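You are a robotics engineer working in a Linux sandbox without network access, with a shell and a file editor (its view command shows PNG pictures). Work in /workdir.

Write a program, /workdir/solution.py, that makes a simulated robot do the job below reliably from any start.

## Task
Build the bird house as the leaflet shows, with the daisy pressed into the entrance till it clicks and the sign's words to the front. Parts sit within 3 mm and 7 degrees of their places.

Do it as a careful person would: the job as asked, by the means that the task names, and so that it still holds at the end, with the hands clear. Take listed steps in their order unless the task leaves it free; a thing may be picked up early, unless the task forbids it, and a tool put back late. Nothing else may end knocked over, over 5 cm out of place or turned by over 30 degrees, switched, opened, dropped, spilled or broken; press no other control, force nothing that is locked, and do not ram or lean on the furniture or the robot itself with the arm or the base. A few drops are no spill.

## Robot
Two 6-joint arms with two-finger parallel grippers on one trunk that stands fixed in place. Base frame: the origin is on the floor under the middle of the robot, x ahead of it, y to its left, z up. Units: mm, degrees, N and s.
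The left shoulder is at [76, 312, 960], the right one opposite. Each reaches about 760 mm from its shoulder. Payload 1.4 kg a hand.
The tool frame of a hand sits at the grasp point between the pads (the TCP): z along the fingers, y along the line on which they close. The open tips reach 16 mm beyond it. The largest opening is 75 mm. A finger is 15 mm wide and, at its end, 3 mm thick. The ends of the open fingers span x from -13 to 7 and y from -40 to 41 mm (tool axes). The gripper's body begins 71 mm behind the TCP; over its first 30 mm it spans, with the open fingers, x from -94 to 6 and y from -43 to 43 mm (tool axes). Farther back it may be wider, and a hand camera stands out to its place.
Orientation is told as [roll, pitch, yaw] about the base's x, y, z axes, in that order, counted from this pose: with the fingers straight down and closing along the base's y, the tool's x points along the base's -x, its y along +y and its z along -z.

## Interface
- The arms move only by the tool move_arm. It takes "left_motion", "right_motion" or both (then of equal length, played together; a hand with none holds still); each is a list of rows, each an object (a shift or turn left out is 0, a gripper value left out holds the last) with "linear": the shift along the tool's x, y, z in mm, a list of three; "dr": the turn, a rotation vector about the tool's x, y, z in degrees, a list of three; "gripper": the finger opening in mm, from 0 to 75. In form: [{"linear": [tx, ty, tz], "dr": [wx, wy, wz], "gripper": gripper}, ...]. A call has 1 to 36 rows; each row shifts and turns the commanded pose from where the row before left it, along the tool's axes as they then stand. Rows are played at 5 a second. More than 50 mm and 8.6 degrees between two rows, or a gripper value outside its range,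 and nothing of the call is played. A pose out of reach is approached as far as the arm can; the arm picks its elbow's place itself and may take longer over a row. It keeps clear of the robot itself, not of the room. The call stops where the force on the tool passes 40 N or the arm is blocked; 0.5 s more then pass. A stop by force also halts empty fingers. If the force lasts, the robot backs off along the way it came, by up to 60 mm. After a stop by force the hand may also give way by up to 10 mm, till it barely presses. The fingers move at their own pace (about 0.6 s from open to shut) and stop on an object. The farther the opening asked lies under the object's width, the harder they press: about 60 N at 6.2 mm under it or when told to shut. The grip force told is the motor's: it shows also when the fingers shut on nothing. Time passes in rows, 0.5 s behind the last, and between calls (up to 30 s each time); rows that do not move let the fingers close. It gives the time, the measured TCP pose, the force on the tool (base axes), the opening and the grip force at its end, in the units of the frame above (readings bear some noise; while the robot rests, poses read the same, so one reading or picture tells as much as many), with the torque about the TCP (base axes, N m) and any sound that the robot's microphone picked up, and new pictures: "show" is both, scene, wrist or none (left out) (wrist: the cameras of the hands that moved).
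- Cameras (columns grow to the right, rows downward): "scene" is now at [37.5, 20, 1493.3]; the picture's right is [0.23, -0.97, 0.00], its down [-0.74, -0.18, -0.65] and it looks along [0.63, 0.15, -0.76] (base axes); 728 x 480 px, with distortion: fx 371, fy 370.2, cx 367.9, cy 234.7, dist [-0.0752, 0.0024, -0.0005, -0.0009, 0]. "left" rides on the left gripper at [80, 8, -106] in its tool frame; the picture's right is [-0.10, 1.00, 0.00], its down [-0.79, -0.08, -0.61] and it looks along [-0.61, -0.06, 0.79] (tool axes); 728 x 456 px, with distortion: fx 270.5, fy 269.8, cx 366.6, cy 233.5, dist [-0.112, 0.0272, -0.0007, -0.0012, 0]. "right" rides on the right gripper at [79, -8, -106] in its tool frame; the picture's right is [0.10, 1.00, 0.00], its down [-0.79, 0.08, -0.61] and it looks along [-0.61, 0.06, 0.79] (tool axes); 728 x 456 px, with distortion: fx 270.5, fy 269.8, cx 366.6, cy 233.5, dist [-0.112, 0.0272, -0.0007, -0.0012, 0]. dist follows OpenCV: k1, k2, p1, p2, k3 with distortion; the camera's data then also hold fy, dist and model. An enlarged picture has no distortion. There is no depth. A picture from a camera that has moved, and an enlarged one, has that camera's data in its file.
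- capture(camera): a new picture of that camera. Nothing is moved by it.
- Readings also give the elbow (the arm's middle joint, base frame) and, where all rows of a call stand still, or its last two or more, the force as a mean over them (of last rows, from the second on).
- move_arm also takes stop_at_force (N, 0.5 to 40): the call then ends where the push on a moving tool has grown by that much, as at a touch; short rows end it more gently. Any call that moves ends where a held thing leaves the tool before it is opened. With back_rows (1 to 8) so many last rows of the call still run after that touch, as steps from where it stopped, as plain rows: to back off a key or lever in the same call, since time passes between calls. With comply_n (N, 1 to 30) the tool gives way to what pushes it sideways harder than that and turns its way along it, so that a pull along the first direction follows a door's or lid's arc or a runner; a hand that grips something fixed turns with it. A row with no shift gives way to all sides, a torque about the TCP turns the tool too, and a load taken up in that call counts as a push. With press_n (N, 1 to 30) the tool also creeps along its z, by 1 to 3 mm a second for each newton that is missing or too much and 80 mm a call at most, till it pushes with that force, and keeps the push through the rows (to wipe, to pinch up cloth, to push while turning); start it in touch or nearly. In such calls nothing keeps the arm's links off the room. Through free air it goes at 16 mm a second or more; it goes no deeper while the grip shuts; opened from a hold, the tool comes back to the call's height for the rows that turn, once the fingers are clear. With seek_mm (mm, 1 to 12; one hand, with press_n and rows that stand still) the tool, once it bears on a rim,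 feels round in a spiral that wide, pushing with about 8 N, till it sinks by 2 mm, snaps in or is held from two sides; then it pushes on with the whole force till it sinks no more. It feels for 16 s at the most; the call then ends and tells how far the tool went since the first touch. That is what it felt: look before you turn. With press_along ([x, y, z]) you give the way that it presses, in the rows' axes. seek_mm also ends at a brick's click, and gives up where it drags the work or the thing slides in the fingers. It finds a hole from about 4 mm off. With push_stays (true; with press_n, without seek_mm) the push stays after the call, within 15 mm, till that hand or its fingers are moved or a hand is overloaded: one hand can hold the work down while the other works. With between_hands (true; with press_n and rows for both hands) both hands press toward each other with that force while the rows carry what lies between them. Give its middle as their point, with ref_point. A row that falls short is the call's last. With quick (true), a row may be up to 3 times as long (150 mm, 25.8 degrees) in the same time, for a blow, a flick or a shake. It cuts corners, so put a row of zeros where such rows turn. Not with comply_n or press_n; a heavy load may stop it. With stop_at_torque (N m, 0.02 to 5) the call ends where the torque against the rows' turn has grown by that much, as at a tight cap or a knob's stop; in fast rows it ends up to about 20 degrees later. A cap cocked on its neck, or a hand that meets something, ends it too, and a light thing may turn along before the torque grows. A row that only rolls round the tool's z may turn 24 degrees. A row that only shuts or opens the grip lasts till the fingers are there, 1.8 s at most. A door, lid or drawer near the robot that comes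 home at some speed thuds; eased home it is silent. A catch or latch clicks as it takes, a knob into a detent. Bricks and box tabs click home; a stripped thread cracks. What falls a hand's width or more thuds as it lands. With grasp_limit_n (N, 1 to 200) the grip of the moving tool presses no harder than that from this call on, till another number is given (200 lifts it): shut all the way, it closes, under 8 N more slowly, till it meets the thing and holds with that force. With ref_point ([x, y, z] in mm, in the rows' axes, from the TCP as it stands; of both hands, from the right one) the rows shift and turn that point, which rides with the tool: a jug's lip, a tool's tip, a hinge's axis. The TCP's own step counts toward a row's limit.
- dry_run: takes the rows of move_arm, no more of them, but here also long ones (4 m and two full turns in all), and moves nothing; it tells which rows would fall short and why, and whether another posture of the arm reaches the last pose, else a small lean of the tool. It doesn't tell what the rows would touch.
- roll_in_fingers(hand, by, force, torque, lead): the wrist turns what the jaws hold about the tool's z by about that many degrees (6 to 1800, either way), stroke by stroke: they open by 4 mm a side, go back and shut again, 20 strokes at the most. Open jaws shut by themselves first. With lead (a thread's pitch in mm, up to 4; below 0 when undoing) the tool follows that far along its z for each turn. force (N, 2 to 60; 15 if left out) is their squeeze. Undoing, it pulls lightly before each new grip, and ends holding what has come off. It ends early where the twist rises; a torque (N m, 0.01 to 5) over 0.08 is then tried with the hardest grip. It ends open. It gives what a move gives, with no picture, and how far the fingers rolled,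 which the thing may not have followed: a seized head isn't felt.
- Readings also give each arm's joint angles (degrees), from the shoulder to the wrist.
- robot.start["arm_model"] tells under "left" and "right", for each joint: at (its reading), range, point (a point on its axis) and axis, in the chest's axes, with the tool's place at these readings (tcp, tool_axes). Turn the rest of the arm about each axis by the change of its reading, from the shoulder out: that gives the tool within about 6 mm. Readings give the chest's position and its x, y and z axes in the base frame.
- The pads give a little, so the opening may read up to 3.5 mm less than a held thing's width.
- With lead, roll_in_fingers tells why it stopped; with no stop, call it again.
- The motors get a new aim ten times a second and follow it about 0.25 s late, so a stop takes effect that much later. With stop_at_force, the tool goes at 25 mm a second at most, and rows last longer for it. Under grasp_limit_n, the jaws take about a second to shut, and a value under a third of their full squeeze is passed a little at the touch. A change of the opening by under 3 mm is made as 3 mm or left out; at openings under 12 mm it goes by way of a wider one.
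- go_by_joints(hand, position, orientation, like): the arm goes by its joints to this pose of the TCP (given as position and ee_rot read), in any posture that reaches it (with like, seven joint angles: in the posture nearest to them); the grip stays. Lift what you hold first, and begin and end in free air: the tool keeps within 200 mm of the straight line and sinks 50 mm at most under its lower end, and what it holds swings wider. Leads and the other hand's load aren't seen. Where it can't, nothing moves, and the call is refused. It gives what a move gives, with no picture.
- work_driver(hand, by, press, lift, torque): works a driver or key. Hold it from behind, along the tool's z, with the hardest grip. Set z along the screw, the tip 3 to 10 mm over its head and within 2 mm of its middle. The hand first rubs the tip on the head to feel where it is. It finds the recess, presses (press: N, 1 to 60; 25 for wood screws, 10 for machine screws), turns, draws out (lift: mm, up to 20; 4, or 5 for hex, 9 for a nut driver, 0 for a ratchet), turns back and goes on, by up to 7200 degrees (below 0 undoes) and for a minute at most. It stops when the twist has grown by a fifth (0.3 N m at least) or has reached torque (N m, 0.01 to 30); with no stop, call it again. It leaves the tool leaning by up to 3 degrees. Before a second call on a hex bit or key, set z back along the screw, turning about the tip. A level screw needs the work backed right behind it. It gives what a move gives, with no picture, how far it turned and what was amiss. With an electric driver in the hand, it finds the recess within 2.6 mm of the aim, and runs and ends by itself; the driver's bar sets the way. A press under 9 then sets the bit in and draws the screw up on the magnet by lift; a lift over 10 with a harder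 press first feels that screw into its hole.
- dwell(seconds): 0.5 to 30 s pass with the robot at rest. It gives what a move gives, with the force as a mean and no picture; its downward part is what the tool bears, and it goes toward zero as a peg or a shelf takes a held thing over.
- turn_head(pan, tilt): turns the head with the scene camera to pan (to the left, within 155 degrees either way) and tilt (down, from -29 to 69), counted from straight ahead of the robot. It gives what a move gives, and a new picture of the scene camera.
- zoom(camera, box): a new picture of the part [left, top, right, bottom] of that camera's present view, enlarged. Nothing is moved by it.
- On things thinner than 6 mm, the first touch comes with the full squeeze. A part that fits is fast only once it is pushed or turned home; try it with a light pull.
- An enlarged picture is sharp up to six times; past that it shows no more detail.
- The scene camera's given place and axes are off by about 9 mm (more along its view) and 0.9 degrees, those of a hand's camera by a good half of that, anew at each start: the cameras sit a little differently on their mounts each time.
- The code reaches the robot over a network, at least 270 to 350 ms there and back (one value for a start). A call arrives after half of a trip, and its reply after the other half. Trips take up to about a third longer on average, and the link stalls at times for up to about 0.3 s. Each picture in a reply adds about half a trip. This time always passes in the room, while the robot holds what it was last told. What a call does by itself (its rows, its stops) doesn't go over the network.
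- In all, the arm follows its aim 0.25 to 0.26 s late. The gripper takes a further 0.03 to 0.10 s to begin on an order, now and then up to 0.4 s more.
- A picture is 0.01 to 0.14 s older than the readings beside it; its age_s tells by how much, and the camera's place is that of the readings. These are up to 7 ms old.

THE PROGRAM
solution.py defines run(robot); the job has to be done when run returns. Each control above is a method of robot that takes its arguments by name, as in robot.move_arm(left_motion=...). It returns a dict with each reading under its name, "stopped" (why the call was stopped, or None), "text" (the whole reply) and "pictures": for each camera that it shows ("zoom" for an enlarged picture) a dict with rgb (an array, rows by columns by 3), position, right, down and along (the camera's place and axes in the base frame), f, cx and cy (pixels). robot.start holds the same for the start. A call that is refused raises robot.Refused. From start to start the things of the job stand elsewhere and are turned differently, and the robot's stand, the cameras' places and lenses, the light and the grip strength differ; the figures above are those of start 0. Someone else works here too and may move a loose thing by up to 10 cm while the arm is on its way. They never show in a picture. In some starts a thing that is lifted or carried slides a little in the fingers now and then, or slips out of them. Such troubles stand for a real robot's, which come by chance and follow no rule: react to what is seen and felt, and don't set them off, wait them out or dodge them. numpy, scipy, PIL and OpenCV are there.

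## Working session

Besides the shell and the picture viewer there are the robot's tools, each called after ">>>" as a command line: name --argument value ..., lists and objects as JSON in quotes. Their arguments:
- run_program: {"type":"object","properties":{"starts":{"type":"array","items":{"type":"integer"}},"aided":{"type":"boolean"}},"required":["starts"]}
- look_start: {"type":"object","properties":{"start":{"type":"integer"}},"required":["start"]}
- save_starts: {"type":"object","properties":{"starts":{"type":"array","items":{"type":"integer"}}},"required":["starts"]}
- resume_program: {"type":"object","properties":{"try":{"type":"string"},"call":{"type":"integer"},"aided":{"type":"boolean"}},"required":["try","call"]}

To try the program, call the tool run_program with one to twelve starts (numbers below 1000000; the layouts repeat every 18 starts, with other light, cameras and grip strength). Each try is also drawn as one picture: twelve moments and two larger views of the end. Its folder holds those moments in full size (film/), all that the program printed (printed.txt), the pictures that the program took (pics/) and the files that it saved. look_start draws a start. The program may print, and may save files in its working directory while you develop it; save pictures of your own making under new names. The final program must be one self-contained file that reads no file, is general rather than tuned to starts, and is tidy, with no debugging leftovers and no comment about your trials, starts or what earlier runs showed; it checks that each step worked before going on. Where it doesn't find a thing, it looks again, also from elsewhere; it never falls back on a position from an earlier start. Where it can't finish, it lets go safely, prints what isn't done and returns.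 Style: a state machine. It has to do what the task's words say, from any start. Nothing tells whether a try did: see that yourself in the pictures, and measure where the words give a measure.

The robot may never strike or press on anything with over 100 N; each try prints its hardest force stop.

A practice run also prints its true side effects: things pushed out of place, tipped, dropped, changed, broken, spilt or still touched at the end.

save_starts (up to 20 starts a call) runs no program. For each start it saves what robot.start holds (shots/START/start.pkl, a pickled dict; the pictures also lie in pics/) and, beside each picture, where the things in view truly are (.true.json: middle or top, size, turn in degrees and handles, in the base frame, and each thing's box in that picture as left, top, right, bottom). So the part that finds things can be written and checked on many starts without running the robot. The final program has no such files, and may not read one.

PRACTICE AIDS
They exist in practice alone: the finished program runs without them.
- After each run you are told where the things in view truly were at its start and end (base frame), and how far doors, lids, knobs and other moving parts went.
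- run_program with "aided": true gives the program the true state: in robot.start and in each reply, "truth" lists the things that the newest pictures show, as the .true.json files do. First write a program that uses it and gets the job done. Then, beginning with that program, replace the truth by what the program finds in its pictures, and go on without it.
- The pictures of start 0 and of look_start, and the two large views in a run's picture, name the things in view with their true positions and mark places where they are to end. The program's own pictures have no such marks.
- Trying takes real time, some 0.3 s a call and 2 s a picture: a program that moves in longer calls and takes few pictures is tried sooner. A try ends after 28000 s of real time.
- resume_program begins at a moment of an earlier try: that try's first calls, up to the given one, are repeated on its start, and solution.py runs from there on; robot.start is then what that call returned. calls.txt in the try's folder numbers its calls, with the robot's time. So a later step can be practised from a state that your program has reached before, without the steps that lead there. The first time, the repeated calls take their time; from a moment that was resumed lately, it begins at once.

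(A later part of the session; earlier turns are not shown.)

```bash
cd /workdir && cat src/f_scene.py
```

```text
# ---------------------------------------------------------------- what stands where

MAP_STEP, MAP_LEVEL = 3.0, 753.0
MAP_CORNER = np.array([130.0, -720.0])
MAP = np.stack(np.meshgrid(np.arange(MAP_CORNER[0], 860, MAP_STEP), np.arange(MAP_CORNER[1], 720, MAP_STEP),
                           [MAP_LEVEL]), -1)[:, :, 0]
BASES = {"plate": PLATE, **BOARDS}
SURE = 0.47  # the share of its edges that has to show for a thing to count as seen
TOLERANCE = 2.7


def nearest_twin(kind, pose, wanted):
    return min((pose @ twin for twin in kind.twins), key=lambda twin: norm(rotvec(inv(twin) @ wanted)))


def seated(kind, slot, seat):
    """Whether a part is in its slot. What sways is set right afterwards, so it may be farther off."""
    middle = shift(kind.shape.middle)
    miss = offset(nearest_twin(kind, slot, seat) @ middle, seat @ middle)
    return norm(miss[:3] / ((4.5, 12, 4) if kind in CROWN else TOLERANCE)) < 1 and norm(miss[3:]) < 6.3


class Chart:
    """A view laid flat on the table, in which things are looked for by their colour and size."""

    def __init__(self, view):
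        self.eye = view.pose[:3, 3]
        points = apply(inv(view.pose), MAP)
        pixels = view.pixels(points)
        self.shown = view.inside(pixels) & (points[..., 2] > 0.5 * norm(points))
        self.tones = np.log(view.sample(view.soft(0.8), pixels)) @ TONES
        tones = self.tones[self.shown]
        self.table = np.median(tones[tones[:, 0] >= np.median(tones[:, 0])], 0)

    def likeness(self, colour):
        away = norm(self.tones[..., 1:] - self.table[1:] - colour) / (0.04 + 0.4 * norm(colour))
        return np.float32(np.exp(-away ** 2) * self.shown)

    def changes(self, other):
        return np.float32(np.clip(norm(cv2.GaussianBlur(self.tones - other.tones, (0, 0), 0.8)) / 0.05 - 1, 0, 1))

    def outlines(self, shape, pose):
        """The chart's polygons that a shape covers."""
        found = []
        for solid in shape.solids:
            rays = apply(pose, solid.edges()[:, 0]) - self.eye
            flat = self.eye[:2] + rays[:, :2] * ((MAP_LEVEL - self.eye[2]) / np.minimum(rays[:, 2:], -20))
            found.append(cv2.convexHull(np.float32((flat - MAP_CORNER) / MAP_STEP))[:, 0])
        return found

    def mask(self, things, size=MAP.shape[:2], corner=0):
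        mask = np.zeros(size, np.float32)
        for shape, pose in things:
            for outline in self.outlines(shape, pose):
                cv2.fillConvexPoly(mask, np.int32((outline - corner) * 16), 1.0, shift=4)
        return mask

    def likely(self, likeness, shape, poses, places=4):
        """Shifts each pose to where its shape covers most of the likeness. Gives the best ones, place by place."""
        found = []
        for pose in poses:
            points = np.concatenate(self.outlines(shape, pose))
            corner = np.floor(points.min(0)) - 5
            stamp = self.mask([(shape, pose)], np.int32(points.max(0) - corner + 6)[::-1], corner)
            rim = cv2.dilate(stamp, np.ones((7, 7))) - stamp
            scores = cv2.filter2D(likeness, -1, stamp / stamp.sum() - 0.7 * rim / rim.sum(), anchor=(0, 0),
                                  borderType=cv2.BORDER_CONSTANT)
            scale = MAP_STEP * (self.eye[2] - apply(pose, shape.middle)[2]) / (self.eye[2] - MAP_LEVEL)
            for _ in range(places):
                _, score, _, cell = cv2.minMaxLoc(scores)
                cv2.circle(scores, cell, 15, -1.0, -1)
                found.append((score, shift(*(cell - corner) * scale, 0) @ pose))
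        groups = []
        for score, pose in sorted(found, key=lambda pair: -pair[0]):
            near = [g for g in groups if norm(apply(g[0], shape.middle) - apply(pose, shape.middle)) < 40]
            if near:
                near[0].append(pose)
            elif score > 0.08 and len(groups) < places:
                groups.append([pose])
        return groups


class Part:
    """A part of the kit. Once built in, it has a step of the leaflet and a seat on the plate.

    A loose one has a pose, if that is known, and the shift out that frees it; last is where it was last seen.
    """

    def __init__(self, kind):
        self.kind, self.pose, self.step, self.seat = kind, None, None, None
        self.out, self.held, self.last = Z * RISE, False, None

    def lose(self, last):
        self.pose, self.step, self.out, self.held, self.last = None, None, Z * RISE, False, last


class Place:
    """Where a part can be put: a slot on a base, with the step of the leaflet that this does, if any."""

    def __init__(self, scene, base, slot, sink, step=None, guides=(), cost=0.0):
        self.base, self.slot, self.sink, self.step, self.guides, self.cost = base, slot, sink, step, guides, cost
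        self.pose = scene.bases[base] @ slot
        self.out = self.pose[:3, 2] * (sink + HOVER) if sink else Z * RISE


class Scene:
    """The plate, the boards and the parts, as the head's camera shows them."""

    def __init__(self, link):
        self.link, self.bases, self.parts = link, {}, [Part(step.kind) for step in STEPS]
        self.mounting, self.pans, self.view, self.chart = np.eye(4), [0, 18, -18], None, None
        self.origin = np.zeros(3)  # where the robot stands, in the frame of the head's camera

    @property
    def middle(self):
        return (self.bases["left"][:3, 3] + self.bases["right"][:3, 3]) / 2

    @property
    def scenery(self):
        return SCENERY, shift(*self.middle[:2], 0)

    @property
    def stand(self):
        return STAND, shift(self.origin)

    def built(self, step):
        return next((part for part in self.parts if part.step == step), None)

    def pose_of(self, part, plate=None):
        return part.pose if part.step is None else (self.bases["plate"] if plate is None else plate) @ part.seat

    def standing(self, *but):
        return [part for part in self.parts if part not in but and not part.held and self.pose_of(part) is not None]

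    def cover(self, *but, plate=None):
        """What may hide things from a camera."""
        return ([(part.kind.shape, self.pose_of(part, plate)) for part in self.standing(*but)]
                + [(BASES[name], plate if name == "plate" and plate is not None else pose)
                   for name, pose in self.bases.items() if name not in but])

    def obstacles(self, *but):
        return ([TABLE, self.stand, self.scenery]
                + [(BASES[name], pose) for name, pose in self.bases.items() if name not in but]
                + [(part.kind.solid, self.pose_of(part)) for part in self.standing(*but)])

    def house(self, *but):
        """The built-in parts as one shape on the plate."""
        return Shape([solid.moved(part.seat) for part in self.standing(*but) if part.step is not None
                      for solid in part.kind.shape.solids])

    def nearest_base(self, point):
        return min(self.bases, key=lambda name: BASES[name].distance(self.bases[name], [point])[0])

    def ground(self, point):
        """The height of the plate, board or table under a point."""
        return max([TABLE_TOP] + [pose[2, 3] for name, pose in self.bases.items()
                                  if BASES[name].solids[0].holds(apply(inv(pose), [point])[:, :2])[0]])

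    def grounded(self, kind, pose, eye):
        """The pose, shifted along the line of sight till the part rests on what is under it."""
        points = apply(pose, kind.shape.points)
        lowest = points[:, 2].min()
        foot = points[points[:, 2] < lowest + 1].mean(0)
        return shift((eye - foot) * (self.ground(foot) - lowest) / (eye - foot)[2]) @ pose

    def close_view(self, shape, pose, margin=10):
        view = self.link.enlarge("scene", self.view, apply(inv(self.view.pose) @ pose, shape.points), margin)
        view.pose = self.view.pose
        return view

    def survey(self):
        """Brings all places up to date; the arms have to be out of the way."""
        first, before = not self.bases, self.chart
        self.view = View(self.link.call("turn_head", pan=self.pans[0], tilt=52)["pictures"]["scene"])
        self.view.pose = self.view.pose @ self.mounting
        if first:
            self.gauge()
        self.find_bases(Chart(self.view), 6.0 if first else 0.3)
        if first:
            self.level()
        self.chart = Chart(self.view)
        changes = None if before is None else self.chart.changes(before)
        for part in self.standing():
            if part.step is None and changes is not None:
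                mask = self.chart.mask([(part.kind.solid, part.pose)])
                if (changes * mask).sum() > 0.1 * mask.sum():
                    self.confirm(part)
        self.find_in_holders()
        for part in self.missing():
            self.find_in_slot(part) or self.hunt(part, self.chart, changes, self.close_view)
        self.inspect(changes)

    def missing(self):
        return [part for part in self.parts if self.pose_of(part) is None and not part.held]

    def inspect(self, changes):
        """Makes sure that the built-in parts are in their seats; one that shows elsewhere is loose again."""
        built = [part for part in self.standing() if part.step is not None and part.kind is not A_DAISY]
        view = built and self.close_view(self.house(), self.bases["plate"], 12)
        for part in built:
            pose, step, seen = self.pose_of(part), part.step, self.measure(part, view)
            if seen.support < 0.4 and seen.shown > 20:
                part.lose(pose)
                if not (self.find_in_slot(part) or self.hunt(part, self.chart, changes, self.close_view)):
                    part.step = step

    def measure(self, part, view):
        """Sights a built-in part. If it has swayed or leans, that is its seat from now on."""
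        kind, pose, cover = part.kind, self.pose_of(part), self.cover(part)
        slot = nearest_twin(kind, self.slot(part.step).pose, pose)
        seen = other = locate([view], kind.shape, pose, np.array(kind.wobble) * 2, None, cover, pose)
        if kind in CROWN:
            other = locate([view], kind.shape, slot, (4, 4, 0.3, 1, 1.5, 3), ((6, 0.5), (12, 0.5), *[None] * 4),
                           cover, slot)
        elif kind is A_POST and seen.support < 0.8 and seen.shown > 20:
            other = locate([view], kind.shape, slot, (1, 1, 1, 4, 4, 4), (None, None, None, (6, 0.5), (6, 0.5), None),
                           cover, slot)
        if other.support > max(0.55, seen.support + (-0.1 if kind in CROWN else 0.12)):
            part.seat = inv(self.bases["plate"]) @ other.pose
            return other
        return seen

    def askew(self, strictness):
        """The built-in parts that have to be set right, each with the motion that does it."""
        plate, found = self.bases.get("plate"), []
        crown = [part for part in self.standing() if part.step is not None and part.kind in CROWN]
        sways = [STEPS[part.step].slot[:2, 3] - part.seat[:2, 3] for part in crown]
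        if self.built(ROOF_STEP) and norm(sways).max() > strictness:
            found.append((self.built(ROOF_STEP), plate @ shift(*np.mean(sways, 0), 0) @ inv(plate)))
        for post in filter(None, map(self.built, range(len(POST_HOLES)))):
            slot = nearest_twin(A_POST, STEPS[post.step].slot, post.seat)
            if not seated(A_POST, slot, post.seat):
                found.append((post, plate @ slot @ inv(plate @ post.seat)))
        return found

    def find_bases(self, chart, height_spread):
        spread, bases = (8, 8, height_spread, height_spread / 6, height_spread / 6, 5), dict(self.bases)
        for name, shape in BASES.items():
            cover = [(part.kind.shape, self.pose_of(part)) for part in self.standing()] + [self.stand]
            for guesses in self.base_guesses(chart, name, bases):
                view = self.close_view(shape, guesses[0], 20) if name == "plate" else self.view
                best = locate([view], shape, guesses, spread, across(view, guesses, 12, 1.5, 6, 1.5), cover)
                if best.support > SURE:
                    bases[name] = standing(*best.pose[:2, 3], guesses[0][2, 3], yaw_of(best.pose))
                    break
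            else:
                self.pans.append(self.pans.pop(0))
                raise Trouble(f"the {name if name == 'plate' else name + ' board'} is not to be seen")
        self.bases = bases

    @staticmethod
    def base_guesses(chart, name, bases):
        if name in bases:
            yield [bases[name]]
        if name == "plate":
            poses = [standing(450, 0, PLATE_TOP, yaw) for yaw in range(0, 180, 6)]
            for group in chart.likely(chart.likeness(LAWN), PLATE, poses, 2):
                yield [group[0], group[0] @ turn(Z * 180)]
        else:
            side = 1 if name == "left" else -1
            likeness = chart.likeness(BROWN) * np.float32(side * (MAP[..., 1] - bases["plate"][1, 3]) > 0)
            poses = [standing(450, 300 * side, BOARD_TOP, yaw) for yaw in range(-120, -59, 3)]
            for group in chart.likely(likeness, BOARD, poses, 2):
                yield group[:1]

    def remount(self, motion):
        """Takes in that the camera is so far from where it is told to be."""
        pose = motion @ self.view.pose
        self.mounting, self.view.pose = self.mounting @ inv(self.view.pose) @ pose, pose

    def gauge(self):
        """Corrects the camera's height by the size at which it shows the plate."""
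        for poses in self.base_guesses(Chart(self.view), "plate", {}):
            view, sight = self.close_view(PLATE, poses[0], 20), (self.view.pose - poses[0])[:3, 3]
            guesses = [shift(sight * share) @ pose for pose in poses for share in np.linspace(-0.06, 0.06, 7)]
            seen = locate([view], PLATE, guesses, (8, 8, 8, 1.3, 1.3, 5), across(view, poses, 12, 1.5, 6, 1.5),
                          [self.stand])
            if seen.support > SURE:
                self.remount(shift(0, 0, PLATE_TOP - seen.pose[2, 3]))
                return

    def level(self):
        """Corrects the camera's height and lean, so that the plate and the boards lie on the table."""
        names = list(self.bases)
        views = [self.close_view(BASES[name], self.bases[name]) for name in names]

        def tilted(v):
            return about(self.middle, nudge(np.r_[0, 0, v[:3], 0]))

        def moved(v, k):
            return self.bases[names[k]] @ standing(v[3 + 3 * k], v[4 + 3 * k], 0, v[5 + 3 * k])

        items = [(view, BASES[name], lambda v, k=k: tilted(v) @ moved(v, k), [self.stand])
                 for k, name in enumerate(names) for view in (self.view, views[k])]
        fit = Fit(items[::2], [10, 1, 1] + [10, 10, 2] * 3).refine((10, 7, 5, 3))
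        fit.items = Fit(items, fit.spread).items
        fit.refine((5, 3, 2, 2))
        self.remount(inv(tilted(fit.value)))
        self.bases = {name: moved(fit.value, k) for k, name in enumerate(names)}

    def sight(self, part, view, guesses, lean=0.5, doubt=1.0):
        return locate([view], part.kind.shape, guesses, (5 * doubt, 5 * doubt, lean + 0.5, lean, lean, 8),
                      across(view, guesses, 7 * doubt, 1, 9, 3), self.cover(part))

    def confirm(self, part):
        seen = self.sight(part, self.close_view(part.kind.shape, part.pose), part.pose)
        if seen.support > SURE:
            part.pose = seen.pose
        else:
            part.lose(part.pose)

    def home(self):
        """Where the plate is best built on: between the boards, facing the robot, within easy reach of both arms."""
        x, y = np.clip(self.origin[:2] + (430, 30), self.middle[:2] - (85, 28), self.middle[:2] + (85, 28))
        return standing(x, y, PLATE_TOP, -90)

    def astray(self):
        """How far the plate is from home, in multiples of what does not matter."""
        return np.abs(offset(self.home(), self.bases["plate"]) / (12, 12, 9, 9, 9, 6)).max()

    def way_home(self):
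        """The plate's poses on its way home; it makes wide turns midway between the boards."""
        plate, home, (x, y, _) = self.bases["plate"], self.home(), self.middle
        swing, path = wrap(yaw_of(home) - yaw_of(plate)), [plate]

        def slide(place):
            way = (place - path[-1][:3, 3]) * (1, 1, 0)
            path.extend([shift(way * share) @ path[-1] for share in np.linspace(0, 1, 1 + round(norm(way) / 12))[1:]])

        if abs(swing) > 30:
            slide(np.array([np.clip(home[0, 3], x - 50, x + 40), y, 0]))
        path += [path[-1] @ turn(Z * swing * share) for share in np.linspace(0, 1, 1 + round(abs(swing) / 5))[1:]]
        slide(home[:3, 3])
        return path

    def open_steps(self):
        return [step for step in range(len(STEPS)) if self.built(step) is None]

    def slot(self, step):
        kind, slot, guides = STEPS[step]
        return Place(self, "plate", slot, kind.sink, step, guides)

    def holders(self, kind, *but):
        """The places in those of a kind's holders that hold no part."""
        places = [Place(self, side, shift(place), size[2] if kind.sink > 50 else kind.sink)
                  for side in BOARDS for other, place, size in HOLDERS[side] if other is kind]
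        return [place for place in places if self.vacant(place, *but)]

    def vacant(self, place, *but):
        return all(norm((place.pose - self.pose_of(part))[:3, 3]) > 10 for part in self.standing(*but))

    def sockets(self, part, goal):
        """Where a part can be stood up on its way to its goal: holders, and the open slots of its kind."""
        kind = part.kind
        slots = [self.slot(step) for step in self.open_steps() if STEPS[step].kind is kind]
        slots = [slot for slot in slots if kind is A_BIRD or not slot.guides and slot.step != goal.step]
        return [Place(self, place.base, place.slot @ turn(Z * yaw), place.sink, None, place.guides, 2)
                for place in self.holders(kind, part) + slots if self.vacant(place, part)
                for yaw in range(0, 360 // len(kind.twins), 45 if kind is A_BIRD else 180)]

    def busy_spots(self):
        """Where the next step needs room: at its slot, and where the parts for it are or were last seen."""
        step = self.open_steps()[0]
        poses = [part.last if part.pose is None else part.pose for part in self.parts
                 if part.kind is STEPS[step].kind and part.step is None]
        return np.array([pose[:3, 3] for pose in [self.slot(step).pose, *poses] if pose is not None])

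    def rests(self, part):
        """Where a part can be laid down: near the plate if it is needed next, and else out of the way."""
        kind, places = part.kind, []
        needed = kind is STEPS[self.open_steps()[0]].kind
        spots, liking = (self.bases["plate"][None, :3, 3], -0.03) if needed else (self.busy_spots(), 0.3)
        for name, rest, yaw in itertools.product(BASES if needed else BOARDS, kind.rests, range(0, 360, 45)):
            if kind in (A_POST, A_BIRD) and rest[2, 2] > 0.9:
                continue
            base, (top, *holders) = self.bases[name], BASES[name].solids
            room = Room(self.obstacles(part, name) + [(holder, base) for holder in map(hull, holders)])
            slots = np.array([standing(x, y, 0, yaw) @ rest for x, y in grid((110, 27.5), (110, 27.5))])
            inside = (np.abs(placed(kind.balls, slots)[..., :2]) < top.outline.max(0) - 5).all((1, 2))
            outlines = placed(kind.balls, base @ slots) * (1, 1, 0, 0)
            low, high = (room.gap(outlines + (0, 0, base[2, 3] + z, radius)) for z, radius in ((10, 0), (70, 20)))
            away = norm((base @ slots)[:, None, :2, 3] - spots[:, :2]).min(1)
            merit = np.where(inside & (low > 8), low + high / 2 + liking * away, -np.inf)
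            if np.isfinite(merit.max()):
                places.append(Place(self, name, slots[merit.argmax()], 0, cost=4 if needed else 12 - merit.max() / 12))
        return places

    def find_in_holders(self):
        guessed = []
        for part in self.missing():
            for place in self.holders(part.kind)[:1]:
                part.pose = place.pose
                guessed.append(part)
        for part in guessed:
            guesses = [part.pose @ turn(Z * yaw) for yaw in ((0, 90, 180, 270) if part.kind is A_BIRD else (0,))]
            best = self.sight(part, self.close_view(part.kind.shape, part.pose), guesses)
            part.pose = best.pose if best.support > SURE else None

    def find_in_slot(self, part):
        """Looks for a part in the open slot at which it was last seen. Tells whether it is there, seated or not."""
        kind = part.kind
        for place in map(self.slot, self.open_steps() if part.last is not None else ()):
            if STEPS[place.step].kind is kind and norm((place.pose - part.last)[:3, 3]) < 25:
                guesses = [place.pose @ nudge((0, 0, height, x, y, 0)) for height in {0, min(kind.sink, 11), kind.sink}
                           for x, y in grid((12, 12), (12, 12))]
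                view = self.close_view(kind.shape, place.pose, 14)
                seen = locate([view], kind.shape, place.pose, np.array(kind.wobble) * 2, None, self.cover(part))
                if seen.support < 0.6:
                    seen = self.sight(part, view, guesses, 6)
                if seen.support > SURE:
                    self.settle(part, place, inv(self.bases["plate"]) @ seen.pose)
                    return True
        return False

    def settle(self, part, place, seat):
        """Notes where a part stands on a base. It is built in if it sits right, but the daisy only by its click."""
        part.pose, part.out = self.bases[place.base] @ seat, place.out
        if place.step is not None and part.kind is not A_DAISY and seated(part.kind, place.slot, seat):
            part.step, part.seat = place.step, seat

    def hunt(self, part, chart, changes, close_view):
        """Looks for a part everywhere, in all the ways in which it can lie. Tells whether it is found."""
        kind = part.kind
        side = "left" if any(holder[0] is kind for holder in HOLDERS["left"]) else "right"
        near = self.bases[side][:2, 3] if part.last is None else part.last[:2, 3]
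        poses = [standing(*near, MAP_LEVEL, yaw) @ rest for rest in kind.rests
                 for yaw in range(0, 360 // len(kind.twins) if abs(rest[2, 2]) > 0.9 else 360, 15)]
        free = 1 - chart.mask([(p.kind.solid, self.pose_of(p)) for p in self.standing()] + [self.scenery])
        free *= np.abs(MAP[..., 1] - self.middle[1]) < 580
        likeness, best = chart.likeness(kind.colour) * free, Sighting(None, SURE, 0)
        enough = 0.55 if part.last is None else 0.8
        for likeness in ([] if changes is None else [(likeness + 0.3 * free) * changes]) + [likeness]:
            for group in chart.likely(likeness, kind.patch, poses):
                if best.support < enough:
                    guesses = [self.grounded(kind, pose, chart.eye) for pose in group[:48]]
                    view = close_view(kind.shape, guesses[0], 14)
                    best = better(best, self.sight_loose(part, view, guesses, enough), 0)
        part.pose = best.pose
        return best.pose is not None

    def sight_loose(self, part, view, guesses, enough):
        """Fits a part that rests flat or, if that does not fit well enough, propped up on something."""
        kind, eye = part.kind, view.pose[:3, 3]
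        flat = self.grounded(kind, self.sight(part, view, guesses, 0.3).pose, eye)
        seen = better(self.sight(part, view, flat, 0.3), self.sight(part, view, guesses, 4))
        if 0.25 < seen.support < enough:
            seen = better(seen, self.sight(part, view, guesses, 2, 2.5))
            for pose, yaw in ((flat, 0), (seen.pose, 0), (seen.pose, 180)):
                leans = [about(apply(pose, kind.patch.middle), turn(lean) @ turn(Z * yaw)) @ pose
                         for lean in grid((20, 10), (20, 10), None)]
                guesses = [self.grounded(kind, lean, eye) for lean in leans]
                seen = better(seen, self.sight(part, view, guesses, 4, 1.8), 0.03)
        return seen
```

```bash
cd /workdir && cat src/g_hand.py
```

```text
# ---------------------------------------------------------------- what a hand can do

# Where the attempts to enter a place aim, in shares of the slack.
ASIDES = np.array([(0, 0)] * 6 + [(0, 1), (0, -1), (1, 0), (-1, 0), (0, 0)] * 3)
# The ways of the aim onto a rim, round on it and into the place.
TOUCHING, SINKING = np.outer((1.5, 0.2, -1.2, -2.6), Z), np.outer((-4, -5.5), Z)
RUBBING = np.array([apply(turn(Z * 45 * k), (r, 0, -2.8)) for k, r in enumerate([*np.linspace(1.5, 3.5, 16), 2, 0])])
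LONGEST_LEAD = 108  # of the aim over the hand; with more the arm counts as blocked
# Where a hand takes its bearings from: its swing, tilt and height.
PLATE_LOOKS = [(0, 12, 185), (-35, 8, 160), (35, 18, 150), (0, 35, 170), (-15, 15, 200), (20, 25, 190)]
BOARD_LOOKS = [(-70, 10, 190), (70, 10, 190), (-45, 15, 200), (45, 15, 200)]


class Hand(Arm):
    """An arm at work.

    While it holds a part, hold is that part's pose in the tool's frame. While it works close to things, refuge is a
    pose in free air that it can go straight back to, and idle is the lag that it has when it touches nothing.
    """

    def __init__(self, link, name, scene):
        super().__init__(link, name)
        self.scene, self.other = scene, None
        self.part = self.hold = self.first_hold = self.taken_by = self.held_gap = self.refuge = None
        self.idle, self.setbacks = np.eye(4), 0
        self.parking = self.chain.solve(tool_pose((195, 525 * self.side, 1020), 55 * self.side, 5))[0]

    @property
    def parked(self):
        return self.forward(self.parking)[0][0]

    def present_grasp(self):
        return Grasp(inv(self.hold), self.taken_by.width)

    def balls(self, opening=None):
        balls = hand_balls(max(self.gap, opening or 0))
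        return np.concatenate([balls, placed(self.part.kind.balls, self.hold)[0]]) if self.part else balls

    def room(self, *but):
        other = self.other
        near = norm(other.pose[:3, 3] - other.parked[:3, 3]) > 60
        return Room(self.scene.obstacles(*but), arm_balls(other, other.joints, other.balls())[0] if near else None)

    def way_to(self, *goals, opening=None, margin=14.0):
        """Poses through free air to the first of the goals that the hand can reach; or None."""
        room, balls = self.room(), self.balls(opening)
        return next(filter(None, (route(self, goal, room, balls, margin) for goal in goals)), None)

    def travel(self, *goals, opening=None):
        poses = self.way_to(*goals, opening=opening) or self.way_to(*goals, opening=opening, margin=7.0)
        if poses is None:
            raise Trouble(f"the {self.name} arm finds no clear way")
        self.fly(*poses, opening=opening)

    def fly(self, *poses, **options):
        self.refuge = None
        done = self.go(*poses, **options)
        if norm(self.lag[:3, 3]) > 7 or norm(rotvec(self.lag)) > 2:
            self.aim = self.read
        self.idle = self.lag
        self.check_grip()
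        if not done:
            raise Trouble(f"the {self.name} arm was stopped on its way")

    def park(self):
        if norm(self.pose[:3, 3] - self.parked[:3, 3]) > 40:
            if self.scene.bases:
                self.travel(self.parked)
            else:
                self.fly(self.parked)

    def ease(self):
        """Takes all push off the hand."""
        self.play([between(self.aim, self.read @ self.idle, share) for share in (0.25, 0.5, 0.75, 1)])

    def back_off(self):
        """Gets out into free air, with the part that the hand still holds."""
        if self.refuge is not None:
            self.ease()
            if not self.part and self.held_gap and self.gap < self.held_gap + 3:
                self.grip(min(75, self.gap + 10))
            self.fly(self.refuge, speed=8, lag=self.idle)
        if self.scene.bases and self.way_to(self.parked, margin=7.0) is None:
            self.fly(*self.forward(self.chain.raised(self.joints, 6, 2)[None])[0], speed=10, stop_at_force=15)

    def view(self, points=None, margin=12):
        """A picture of the hand's camera, placed in the base frame and enlarged to hold the points."""
        pose = self.pose
        view = self.picture(None if points is None else apply(inv(pose), points), margin)
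        view.pose = pose @ self.mount
        return view

    def in_view(self, *but, plate=None):
        """What may hide things from the hand's camera."""
        held = [(hand.part.kind.shape, hand.pose @ hand.hold) for hand in (self, self.other)
                if hand.part and hand.part not in but]
        return self.cover(self.pose) + self.other.cover(self.other.pose) + held + self.scene.cover(*but, plate=plate)

    def take_bearings(self):
        """Learns the arm's errors from looks at the plate and at the board on its side."""
        good = 0
        for name, looks, enough in (("plate", PLATE_LOOKS, 3), (self.name, BOARD_LOOKS, 5)):
            for look in looks:
                if good < enough:
                    good += self.take_bearing(name, *look, not good)
            if not good:
                raise Trouble(f"the {self.name} hand's camera does not find the plate")

    def take_bearing(self, name, swing, tilt, height, first):
        base = self.scene.bases[name]
        away = base[:3, 3] - self.shoulder
        yaw = np.degrees(np.arctan2(away[1], away[0])) + swing * self.side
        reach = apply(standing(*away, yaw), (-60 - 2 * tilt, 0, 0)) * (1, 1, 0)
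        place = self.shoulder * (1, 1, 0) + unit(reach) * min(norm(reach), 420 + 2 * tilt)
        poses = self.way_to(*[tool_pose(place + Z * (PLATE_TOP + height + up), yaw, tilt) for up in (0, 40, -20)],
                            margin=35 if first else 22)
        if poses is None:
            return False
        self.fly(*poses)
        if first and not self.calibrate():
            return False
        doubt = 1.0 if first else 0.5
        view = self.view(apply(base, BASES[name].points), 45 * doubt)
        seen = locate_widely(view, BASES[name], base, doubt, self.in_view(name))
        if seen.support > 0.6:
            self.learn(base @ inv(seen.pose) @ self.pose, 1 if name == "plate" else 2)
        return seen.support > 0.6

    # ------------------------------------------------------------ seeing things from close by

    def sight_base(self, views, name, pose, cover=()):
        """The pose of a board or the plate, from its own edges or else from what is built on it.

        Gives the supposed pose if next to nothing of it is in view, and None if the views tell against it.
        """
        def fit(shape, *own):
            hiding = [*cover, *self.in_view(*own, plate=pose if name == "plate" else None)]
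            near = locate(views, shape, pose, spread, span, hiding)
            if near.support > 0.65 or near.shown < 12:
                return near
            guesses = [shift(-2 * Z) @ pose, shift(2 * Z) @ pose, locate_widely(views[0], shape, pose, 0.7, hiding)[0]]
            return better(near, locate(views, shape, guesses, spread, span, hiding), 0.06)

        spread, span = (5, 5, 3, 0.7, 0.7, 2), across(views[0], pose, 12, 1, 4, 1)
        seen = fit(BASES[name], name)
        built = [part for part in self.scene.standing() if part.step is not None]
        if name == "plate" and built and (seen.support < 0.7 or seen.shown < 25):
            house = fit(self.scene.house(), *built)
            seen = house if house.shown > 12 and (house.support > 0.5 or seen.shown < 12) else seen
        return pose if seen.shown < 12 else seen.pose if seen.support > 0.5 else None

    def take_note(self, name, base):
        """Learns from a base that has been sighted about where it is known to be. Gives its pose thereafter."""
        known, before = self.scene.bases[name], self.pose
        miss = np.abs(offset(known, base)) / ((10, 10, 10, 3, 3, 3) if name == "plate" else (30, 30, 15, 3, 3, 3))
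        if base is not known and miss.max() < 1:
            self.learn(known @ inv(base) @ before, 1.5 if name == "plate" else 3)
            base = self.pose @ inv(before) @ base
        return base

    def find(self, part, pose):
        """The pose of a standing or lying part, or None; what it rests on or beside helps to tell its height."""
        shape, scene = part.kind.shape, self.scene
        name = scene.nearest_base(apply(pose, shape.middle))
        base = self.sight_base([self.view()], name, scene.bases[name])
        anchored = base is not None and base is not scene.bases[name]
        if anchored:
            base = self.take_note(name, base)
            pose = base @ inv(scene.bases[name]) @ pose
        view = self.view(apply(pose, shape.points), 30)
        cover = self.in_view(part, plate=base if name == "plate" else None)
        seen = better(*[locate([view], shape, pose, (reach / 3, reach / 3, 1.2 if anchored else 3, 1, 1, 3),
                               across(view, pose, reach, 0.7, 6, 2), cover)
                        for reach in ((2, 12) if anchored else (10, 20))])
        if seen.support < 0.65:
            guesses = [shift(0, 0, side * (BOARD_TOP - TABLE_TOP)) @ pose for side in (-1, 1)]
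            seen = better(seen, locate([view], shape, guesses, (4, 4, 3, 2, 2, 3), across(view, pose, 16, 0.7, 6, 2),
                                       cover))
        return seen.pose if seen.support > SURE else None

    def sight_held(self, views):
        """Finds where the part sits in the fingers: near where it was taken, unless it has clearly slid down."""
        kind, hand, cover = self.part.kind, self.pose, self.in_view(self.part)
        before, lean, depth = self.first_hold, 4 if kind.rolls else 0.8, 0.7 if self.taken_by.width < 8 else 2.5
        sight = apply(before, kind.mouth).mean(0) - self.mount[:3, 3]
        axes = hand @ turn(Y * np.degrees(np.arctan2(sight[0], sight[2])))
        seen = better(*[locate(order, kind.shape, hand @ before, (1 + reach / 3, 0.7, depth, lean, lean, lean),
                               ((reach, 0.3), (1, 0.25), None, None, None, None), cover, axes)
                        for order, reach in ((views, 1.5), (views[::-1], 6))], 0.04)
        if seen.support < 0.75:
            down = -unit(hand[2, :3] * (1, 0, 1))
            guesses = [hand @ shift(0, 0, 8) @ turn(Y * tilt) @ shift(down * slide - 8 * Z) @ before @ turn(Z * roll)
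                       for slide in range(0, 36, 7) for tilt in (-24, -12, 0, 12, 24)
                       for roll in ((-16, -8, 0, 8, 16) if kind is A_DAISY else (0,))]
            slid = locate(views, kind.shape, guesses, (4, 0.7, 2 * depth, lean, 4, lean),
                          ((5, 0.5), None, None, None, (6, 1.5), None), cover, axes)
            if better(seen, slid) is slid and slid.support * slid.shown > seen.support * seen.shown:
                seen, self.first_hold = slid, inv(hand) @ slid.pose
        if seen.support < SURE:
            raise Trouble(f"the {kind.name} is not to be seen in the fingers")
        self.hold = inv(hand) @ seen.pose
        change = offset(inv(before), inv(self.first_hold))
        if norm(change[:3]) > 7 or norm(change[3:]) > (18 if kind.rolls else 7):
            raise Trouble(f"the {kind.name} has slid in the fingers")

    def sight_place(self, plan, base):
        """Looks at the held part and at its place. Gives the base's pose and the part's goal, as seen from here."""
        kind, scene, place = self.part.kind, self.scene, plan.goal
        mouths = np.r_[apply(self.pose @ self.hold, kind.mouth),
                       apply(base @ place.slot @ shift(0, 0, place.sink), kind.mouth)]
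        views = [self.view(), self.view((mouths[:, None] + 22 * np.r_[np.eye(3), -np.eye(3)]).reshape(-1, 3))]
        self.sight_held(views)
        base = self.sight_base(views, place.base, base)
        if base is None:
            raise Trouble("the plate or board is not where it was")
        strays = []
        for guide in map(scene.built, place.guides):
            pose = base @ guide.seat
            seen = locate(views, guide.kind.shape, pose, guide.kind.wobble, None, self.in_view(guide, plate=base), pose)
            if seen.support > 0.5:
                guide.seat = inv(base) @ seen.pose
            slot = STEPS[guide.step].slot
            strays.append(nearest_twin(guide.kind, guide.seat, slot) @ inv(slot))
        goal = place.slot
        if len(strays) == 1:
            goal = strays[0] @ goal
        elif strays:
            ends = apply(goal @ shift(0, 0, place.sink), kind.mouth)
            a, b = (apply(stray, end) for stray, end in zip(strays, ends))
            swing = np.degrees(np.cross(unit(ends[1] - ends[0]), unit(b - a))[2])
            goal = shift((a + b) / 2 - ends.mean(0)) @ about(ends.mean(0), turn(Z * swing)) @ goal
        return base, nearest_twin(kind, base @ goal, plan.place.part)

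    def sight_seat(self, part, plan):
        """Looks how a part that has been let go sits. Gives its pose on its base; or None."""
        place, kind = plan.goal, part.kind
        known = self.scene.bases[place.base]
        views = [self.view(), self.view(apply(plan.place.part, kind.shape.points))]
        base = self.sight_base(views, place.base, known, [(kind.shape, plan.place.part)])
        base = known if base is None else base
        pose = base @ inv(known) @ plan.place.part
        seen = locate(views, kind.shape, pose, np.array(kind.wobble) * 2,
                      ((2, 0.5), (2, 0.5), (12, 1), None, None, (9, 3) if kind.rolls else None),
                      self.in_view(part, plate=base if place.base == "plate" else None), pose)
        return inv(base) @ seen.pose if seen.support > SURE else None

    def step_back(self):
        """Moves to where the hand's camera has another view of what is before it."""
        self.travel(*[shift(back) @ self.pose for back in backs(self.pose, 35)[::-1]])

    def look_around(self):
        """Looks for the missing parts from above."""
        for reach, heading in ((300, 0), (420, -30), (460, -55), (440, 0)):
            heading *= self.side
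            place = apply(standing(*self.shoulder[:2], 0, heading), (reach, 0, 1030))
            if self.scene.missing() and (poses := self.way_to(tool_pose(place, heading, 15))):
                self.fly(*poses)
                chart = Chart(self.view())
                for part in self.scene.missing():
                    self.scene.hunt(part, chart, None, lambda shape, pose, _: self.view(apply(pose, shape.points), 30))

    # ------------------------------------------------------------ taking and letting go

    def grasp(self, part, grasp, way):
        """Shuts the fingers on a part."""
        self.travel(shift(way.back) @ way.part @ grasp.hand, opening=opening_for(grasp, PICK_PLAY))
        pose = self.find(part, way.part)
        if pose is None:
            self.step_back()
            pose = self.find(part, way.part)
            if pose is None:
                if part.step is None:
                    part.lose(part.pose)
                raise Trouble(f"the {part.kind.name} is not where it was")
            self.travel(shift(way.back) @ pose @ grasp.hand)
        hand = pose @ grasp.hand
        self.refuge = shift(way.back) @ hand
        self.go(*[shift(way.back * share) @ hand for share in (0.8, 0.55)], speed=12)
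        tight = self.gap < grasp.width + 9
        if tight:
            self.settle(shift(way.back * 0.55) @ hand, 0.8)
        self.go(shift(way.back * 0.3) @ hand, hand, speed=8, lag=between(np.eye(4), self.lag, 1.0 if tight else 0.7))
        if self.settle(hand) > 4 and not grasp.low:
            raise Trouble(f"the fingers are stopped short of the {part.kind.name}")
        self.idle = self.lag
        if grasp.low:
            self.go(shift(0, 0, -4) @ hand, speed=3, lag=self.idle)
        self.grip(0)
        self.hold = self.first_hold = nudge(offset(self.pose, hand) * (1, 0, 1, 0, 1, 0)) @ inv(grasp.hand)
        self.taken_by, self.held_gap, self.setbacks = grasp, self.gap, 0
        if abs(self.gap - grasp.width + 1.6) > 3.2 or self.gap < 1.5:
            raise Trouble(f"the fingers missed the {part.kind.name}")

    def take(self, part, plan):
        self.grasp(part, plan.grasp, plan.pick)
        self.part, part.held, hand = part, True, self.pose
        self.fly(shift(part.out / 2) @ hand, shift(part.out) @ hand, speed=9, lag=self.lag)

    def check_grip(self):
        if self.part and self.gap < max(1.0, self.held_gap - 8):
            part, self.part = self.part, None
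            part.lose(self.pose)
            raise Trouble(f"the {part.kind.name} has slipped from the fingers")

    def put_down(self):
        """Lowers the held part onto the nearest bare piece of board or table and lets it go there."""
        kind, hand, room = self.part.kind, self.pose, self.room()
        lowest = apply(hand @ self.hold, kind.solid.points)[:, 2].min()
        spots = sorted(grid((300, 30), (300, 30), None), key=norm)
        goals = [shift(spot + Z * (self.scene.ground(hand[:3, 3] + spot) + 9 - lowest)) @ hand for spot in spots]
        self.travel(*itertools.compress(goals, room.gap(placed(self.balls(75), goals)) > 8))
        self.go(shift(0, 0, -12) @ self.pose, speed=5, lag=self.idle)
        self.let_go(self.present_grasp(), Way(0, self.pose @ self.hold, Z * 60))

    def let_go(self, grasp, way, play=PLACE_PLAY):
        """Opens the fingers and draws them away from the part, as far as the arm reaches."""
        self.grip(opening_for(grasp, play))
        if self.part:
            self.part.lose(way.part)
            self.part = None
        poses = [shift(way.back * share) @ self.pose for share in (0.3, 0.6, 1)]
        self.fly(*poses[:1 + (self.solve(poses[1:])[1] > 0).sum()], speed=10, lag=self.idle)

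    def set_right(self, part, grasp, way, motion):
        """Moves a part that is built in by a little."""
        self.grasp(part, grasp, way)
        goal = shift(Z) @ motion @ self.pose
        self.go(goal, speed=3, lag=self.idle)
        self.settle(goal, 0.6)
        self.idle = self.lag
        self.let_go(grasp, way)
        part.seat = inv(self.scene.bases["plate"]) @ motion @ self.scene.pose_of(part)

    # ------------------------------------------------------------ putting parts in

    def carry(self, plan):
        """Brings the held part before its place. Gives the base's pose as the hand's camera shows it."""
        place, out = plan.goal, plan.goal.out
        rim = apply(plan.place.part @ shift(0, 0, place.sink - 12), self.part.kind.mouth)
        stands = [shift(out + unit(out) * more) @ plan.place.part @ inv(self.hold) for more in (27, 12, 0)]
        self.travel(*[stand for stand in stands[:2] if self.sees(stand, rim).any()], stands[2])
        base = self.take_note(place.base, self.sight_place(plan, self.scene.bases[place.base])[0])
        self.refuge = self.pose
        return base

    def height(self, goal):
        """How far the held part is from its goal, along the way in."""
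        return (inv(goal) @ self.pose @ self.hold)[2, 3]

    def lead(self, goal, shifts):
        """Takes the aim, row by row, to where the held part is so shifted from a goal. Gives its height then."""
        self.play([read @ self.idle for read in self.reads_for([goal @ shift(s) @ inv(self.hold) for s in shifts])])
        self.check_grip()
        return self.height(goal)

    def hover(self, goal, height):
        """Brings the held part to a height over its goal, always from above, so that the arm lags alike.

        Tells whether it hangs free there.
        """
        now, hand = self.height(goal), self.pose
        rise = [shift(goal[:3, 2] * (height + 12 - now)) @ hand] if now < height + 8 else []
        self.go(*rise, goal @ shift(0, 0, height + 10) @ inv(self.hold), speed=9, lag=self.idle)
        now = self.lead(goal, np.outer(np.add(height, (6, 3, 1, 0)), Z))
        self.refuge = shift(goal[:3, 2] * 18) @ self.pose
        if now > height + 1.8 and self.lead(goal, np.outer(np.add(height, (-1.7, -3.4)), Z)) > now - 1.0:
            return False
        self.idle = self.lag
        return True

    def felt(self, goal, sink, touches):
        """Moves a goal to the height at which the held part has touched its rim.

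        It moves by turns along the way in and along the line of sight, about which a picture tells least.
        """
        if not touches:
            return goal
        heights = sorted((inv(goal) @ touch @ self.hold)[2, 3] for touch in touches[-3:])
        excess = heights[len(heights) // 2] - sink
        way = axis = goal[:3, 2]
        if len(touches) % 2 == 0 and abs(excess) < 4.5:
            sight = unit(apply(self.pose @ self.hold, self.part.kind.mouth).mean(0) - (self.pose @ self.mount)[:3, 3])
            way = axis + 20 * (sight @ axis) * sight
        return shift(way * excess / (way @ axis)) @ goal

    def enter(self, plan, base):
        """Tries till the held part has entered its place. Gives its goal."""
        kind, sink, touches = self.part.kind, plan.goal.sink, []
        seen = nearest_twin(kind, base @ plan.goal.slot, plan.place.part)
        for attempt, aside in enumerate(ASIDES):
            if not self.hover(self.felt(seen, sink, touches), sink + (10 if attempt == 0 else 3.5)):
                touches.append(self.pose)
                continue
            base, seen = self.sight_place(plan, base)
            goal = self.felt(seen, sink, touches)
            miss = np.abs(apply(inv(goal) @ self.pose @ self.hold, kind.mouth) - kind.mouth)[:, :2]
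            if (miss > kind.slack + 1.3).any() or not 0.5 < self.height(goal) - sink < 7:
                continue
            aim = goal @ shift(*aside * kind.slack, sink)
            if self.lead(aim, TOUCHING) < -0.6 and self.lead(aim, SINKING) < -3.1:
                return goal
            touches.append(self.pose)
            entered = min(-3.1, self.height(aim) - 1.5)
            if kind not in PANELS and self.lead(aim, np.r_[RUBBING, SINKING]) < entered:
                return goal
        raise Trouble(f"the {kind.name} does not go in")

    def push_home(self, goal, sink):
        """Lowers a part that has entered its place, presses it down if it needs that and takes the push off it."""
        kind, short = self.part.kind, self.present_grasp().shortfall(sink)
        goal, axis, entered, force = goal @ shift(0, 0, short), goal[:3, 2], self.pose, 0
        start = self.height(goal)
        while force <= kind.push and (height := self.height(goal)) > (1.5 if short > 3 else -8):
            stride = np.clip(height + (short <= 3), 3, 6 if height > start - 4 else 12)
            self.go(*[shift(axis * (height - start - stride * share)) @ entered for share in (0.5, 1)], speed=6,
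                    lag=self.idle @ self.strain(-axis * force))
            self.check_grip()
            if height - self.height(goal) < min(stride / 2, 2):
                if self.height(goal) < 5 and force >= kind.push - 4:
                    break
                force += 4
        height = self.height(goal)
        self.go(shift(axis * 2) @ self.pose, speed=6, lag=self.idle)
        if not -7 < height < 0.45 * sink:
            raise Trouble(f"the {kind.name} sticks on its way in")
        if kind in CROWN:
            self.settle(shift(axis * (height - start + 1)) @ entered)
            self.idle = self.lag

    def press_home(self, goal):
        """Presses the held part till it clicks, while the other hand holds the work down and against the push."""
        axis, helper = goal[:3, 2], self.other
        home, rest = self.reads_for([goal @ shift(0, 0, 1) @ inv(self.hold)])[0] @ self.idle, helper.aim

        def press(force, weight=14):
            lead = helper.strain(axis * 0.7 * force - Z * weight)
            aims = {self: home @ self.strain(-axis * force),
                    helper: between(rest, rest @ lead, min(1, LONGEST_LEAD / norm(lead[:3, 3])))}
            before = {hand: hand.read for hand in aims}
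            reply = self.link.call("move_arm", **{
                f"{hand.name}_motion": hand.motion([between(hand.aim, aim, k / 4) for k in (1, 2, 3, 4, 4, 4)])
                for hand, aim in aims.items()})
            for hand in aims:
                hand.aim = (before if reply["stopped"] else aims)[hand]
            return reply

        clicked = False
        for force in range(0, 37, 3):
            reply = press(force)
            clicked = re.search(r"heard:.*(snap|click)", reply["text"])
            if clicked or reply["stopped"] or self.height(goal) < -12:
                break
        for share in (0.7, 0.35, 0):
            if not reply["stopped"]:
                reply = press(force * share, 14 if share else 8)
        helper.ease()
        if not clicked:
            raise Trouble(f"the {self.part.kind.name} does not click")

    def lay_down(self, plan, base):
        """Lowers the held part onto a flat top."""
        for height in (12, -1.5):
            goal = nearest_twin(self.part.kind, base @ plan.goal.slot, plan.place.part)
            self.go(shift(0, 0, height) @ goal @ inv(self.hold), speed=6, lag=self.idle)
            if height > 0:
                self.idle = self.lag
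                base, _ = self.sight_place(plan, base)
        self.ease()

    # ------------------------------------------------------------ moving the plate

    def stroke(self, handle, path):
        """How the hand gets the plate farthest along a path by a built-in part: cost, grasp, way and plate poses."""
        scene, plate = self.scene, path[0]
        usable, best = usable_grasps(self, handle.kind)[:8], None
        fixed = self.room("plate", *[part for part in scene.parts if part.step is not None])
        for twin in handle.kind.twins:
            found = ways(self, handle.kind, usable, scene.pose_of(handle), Z * 5, self.room(handle), PICK_PLAY, [twin])
            for grasp, way in found.items():
                hands = np.array(path) @ inv(plate) @ way.part @ grasp.hand
                joints, slack = self.solve(np.r_[hands, shift(backs(hands[0])[1]) @ hands])
                fine = (slack > 7) & (fixed.gap(arm_balls(self, joints, hand_balls(40))) > 8)
                length = np.argmin(np.r_[fine.reshape(2, -1).all(0), False])
                cost = grasp.cost + way.cost - length
                if length > 1 and (best is None or cost < best[0]):
                    best = cost, grasp, way, path[:length]
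        return best

    def shove(self, handle, grasp, way, path):
        """Takes the plate along a path by a built-in part."""
        self.grasp(handle, grasp, way)
        grip, self.refuge = inv(path[0]) @ self.pose, None
        self.go(*[shift(0, 0, -2) @ plate @ grip for plate in path[1:]], speed=10, lag=self.idle, stop_at_force=20)
        for last in (False, False, False, True):
            guess = self.pose @ inv(grip)
            view = self.view()
            seen = locate([view], PLATE, guess, (6, 6, 2, 1, 1, 6), across(view, guess, 14, 1, 14, 1.5),
                          self.in_view("plate", plate=guess))
            if seen.support < SURE:
                self.ease()
                break
            plate = self.scene.bases["plate"] = standing(*seen.pose[:2, 3], PLATE_TOP, yaw_of(seen.pose))
            further = path[-1] @ inv(plate) @ self.pose
            there = (np.abs(offset(plate, path[-1])) < (4, 4, 9, 9, 9, 2.5)).all()
            if last or there or self.solve([further])[1][0] < 2:
                upright = seen.pose @ inv(path[0]) @ way.part @ grasp.hand
                self.go(upright, speed=6, lag=self.idle)
                self.settle(upright, 1.5)
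                self.idle = self.lag
                break
            self.go(further, speed=6, lag=self.lag)
        self.let_go(grasp, way._replace(back=backs(self.pose)[1]))
```

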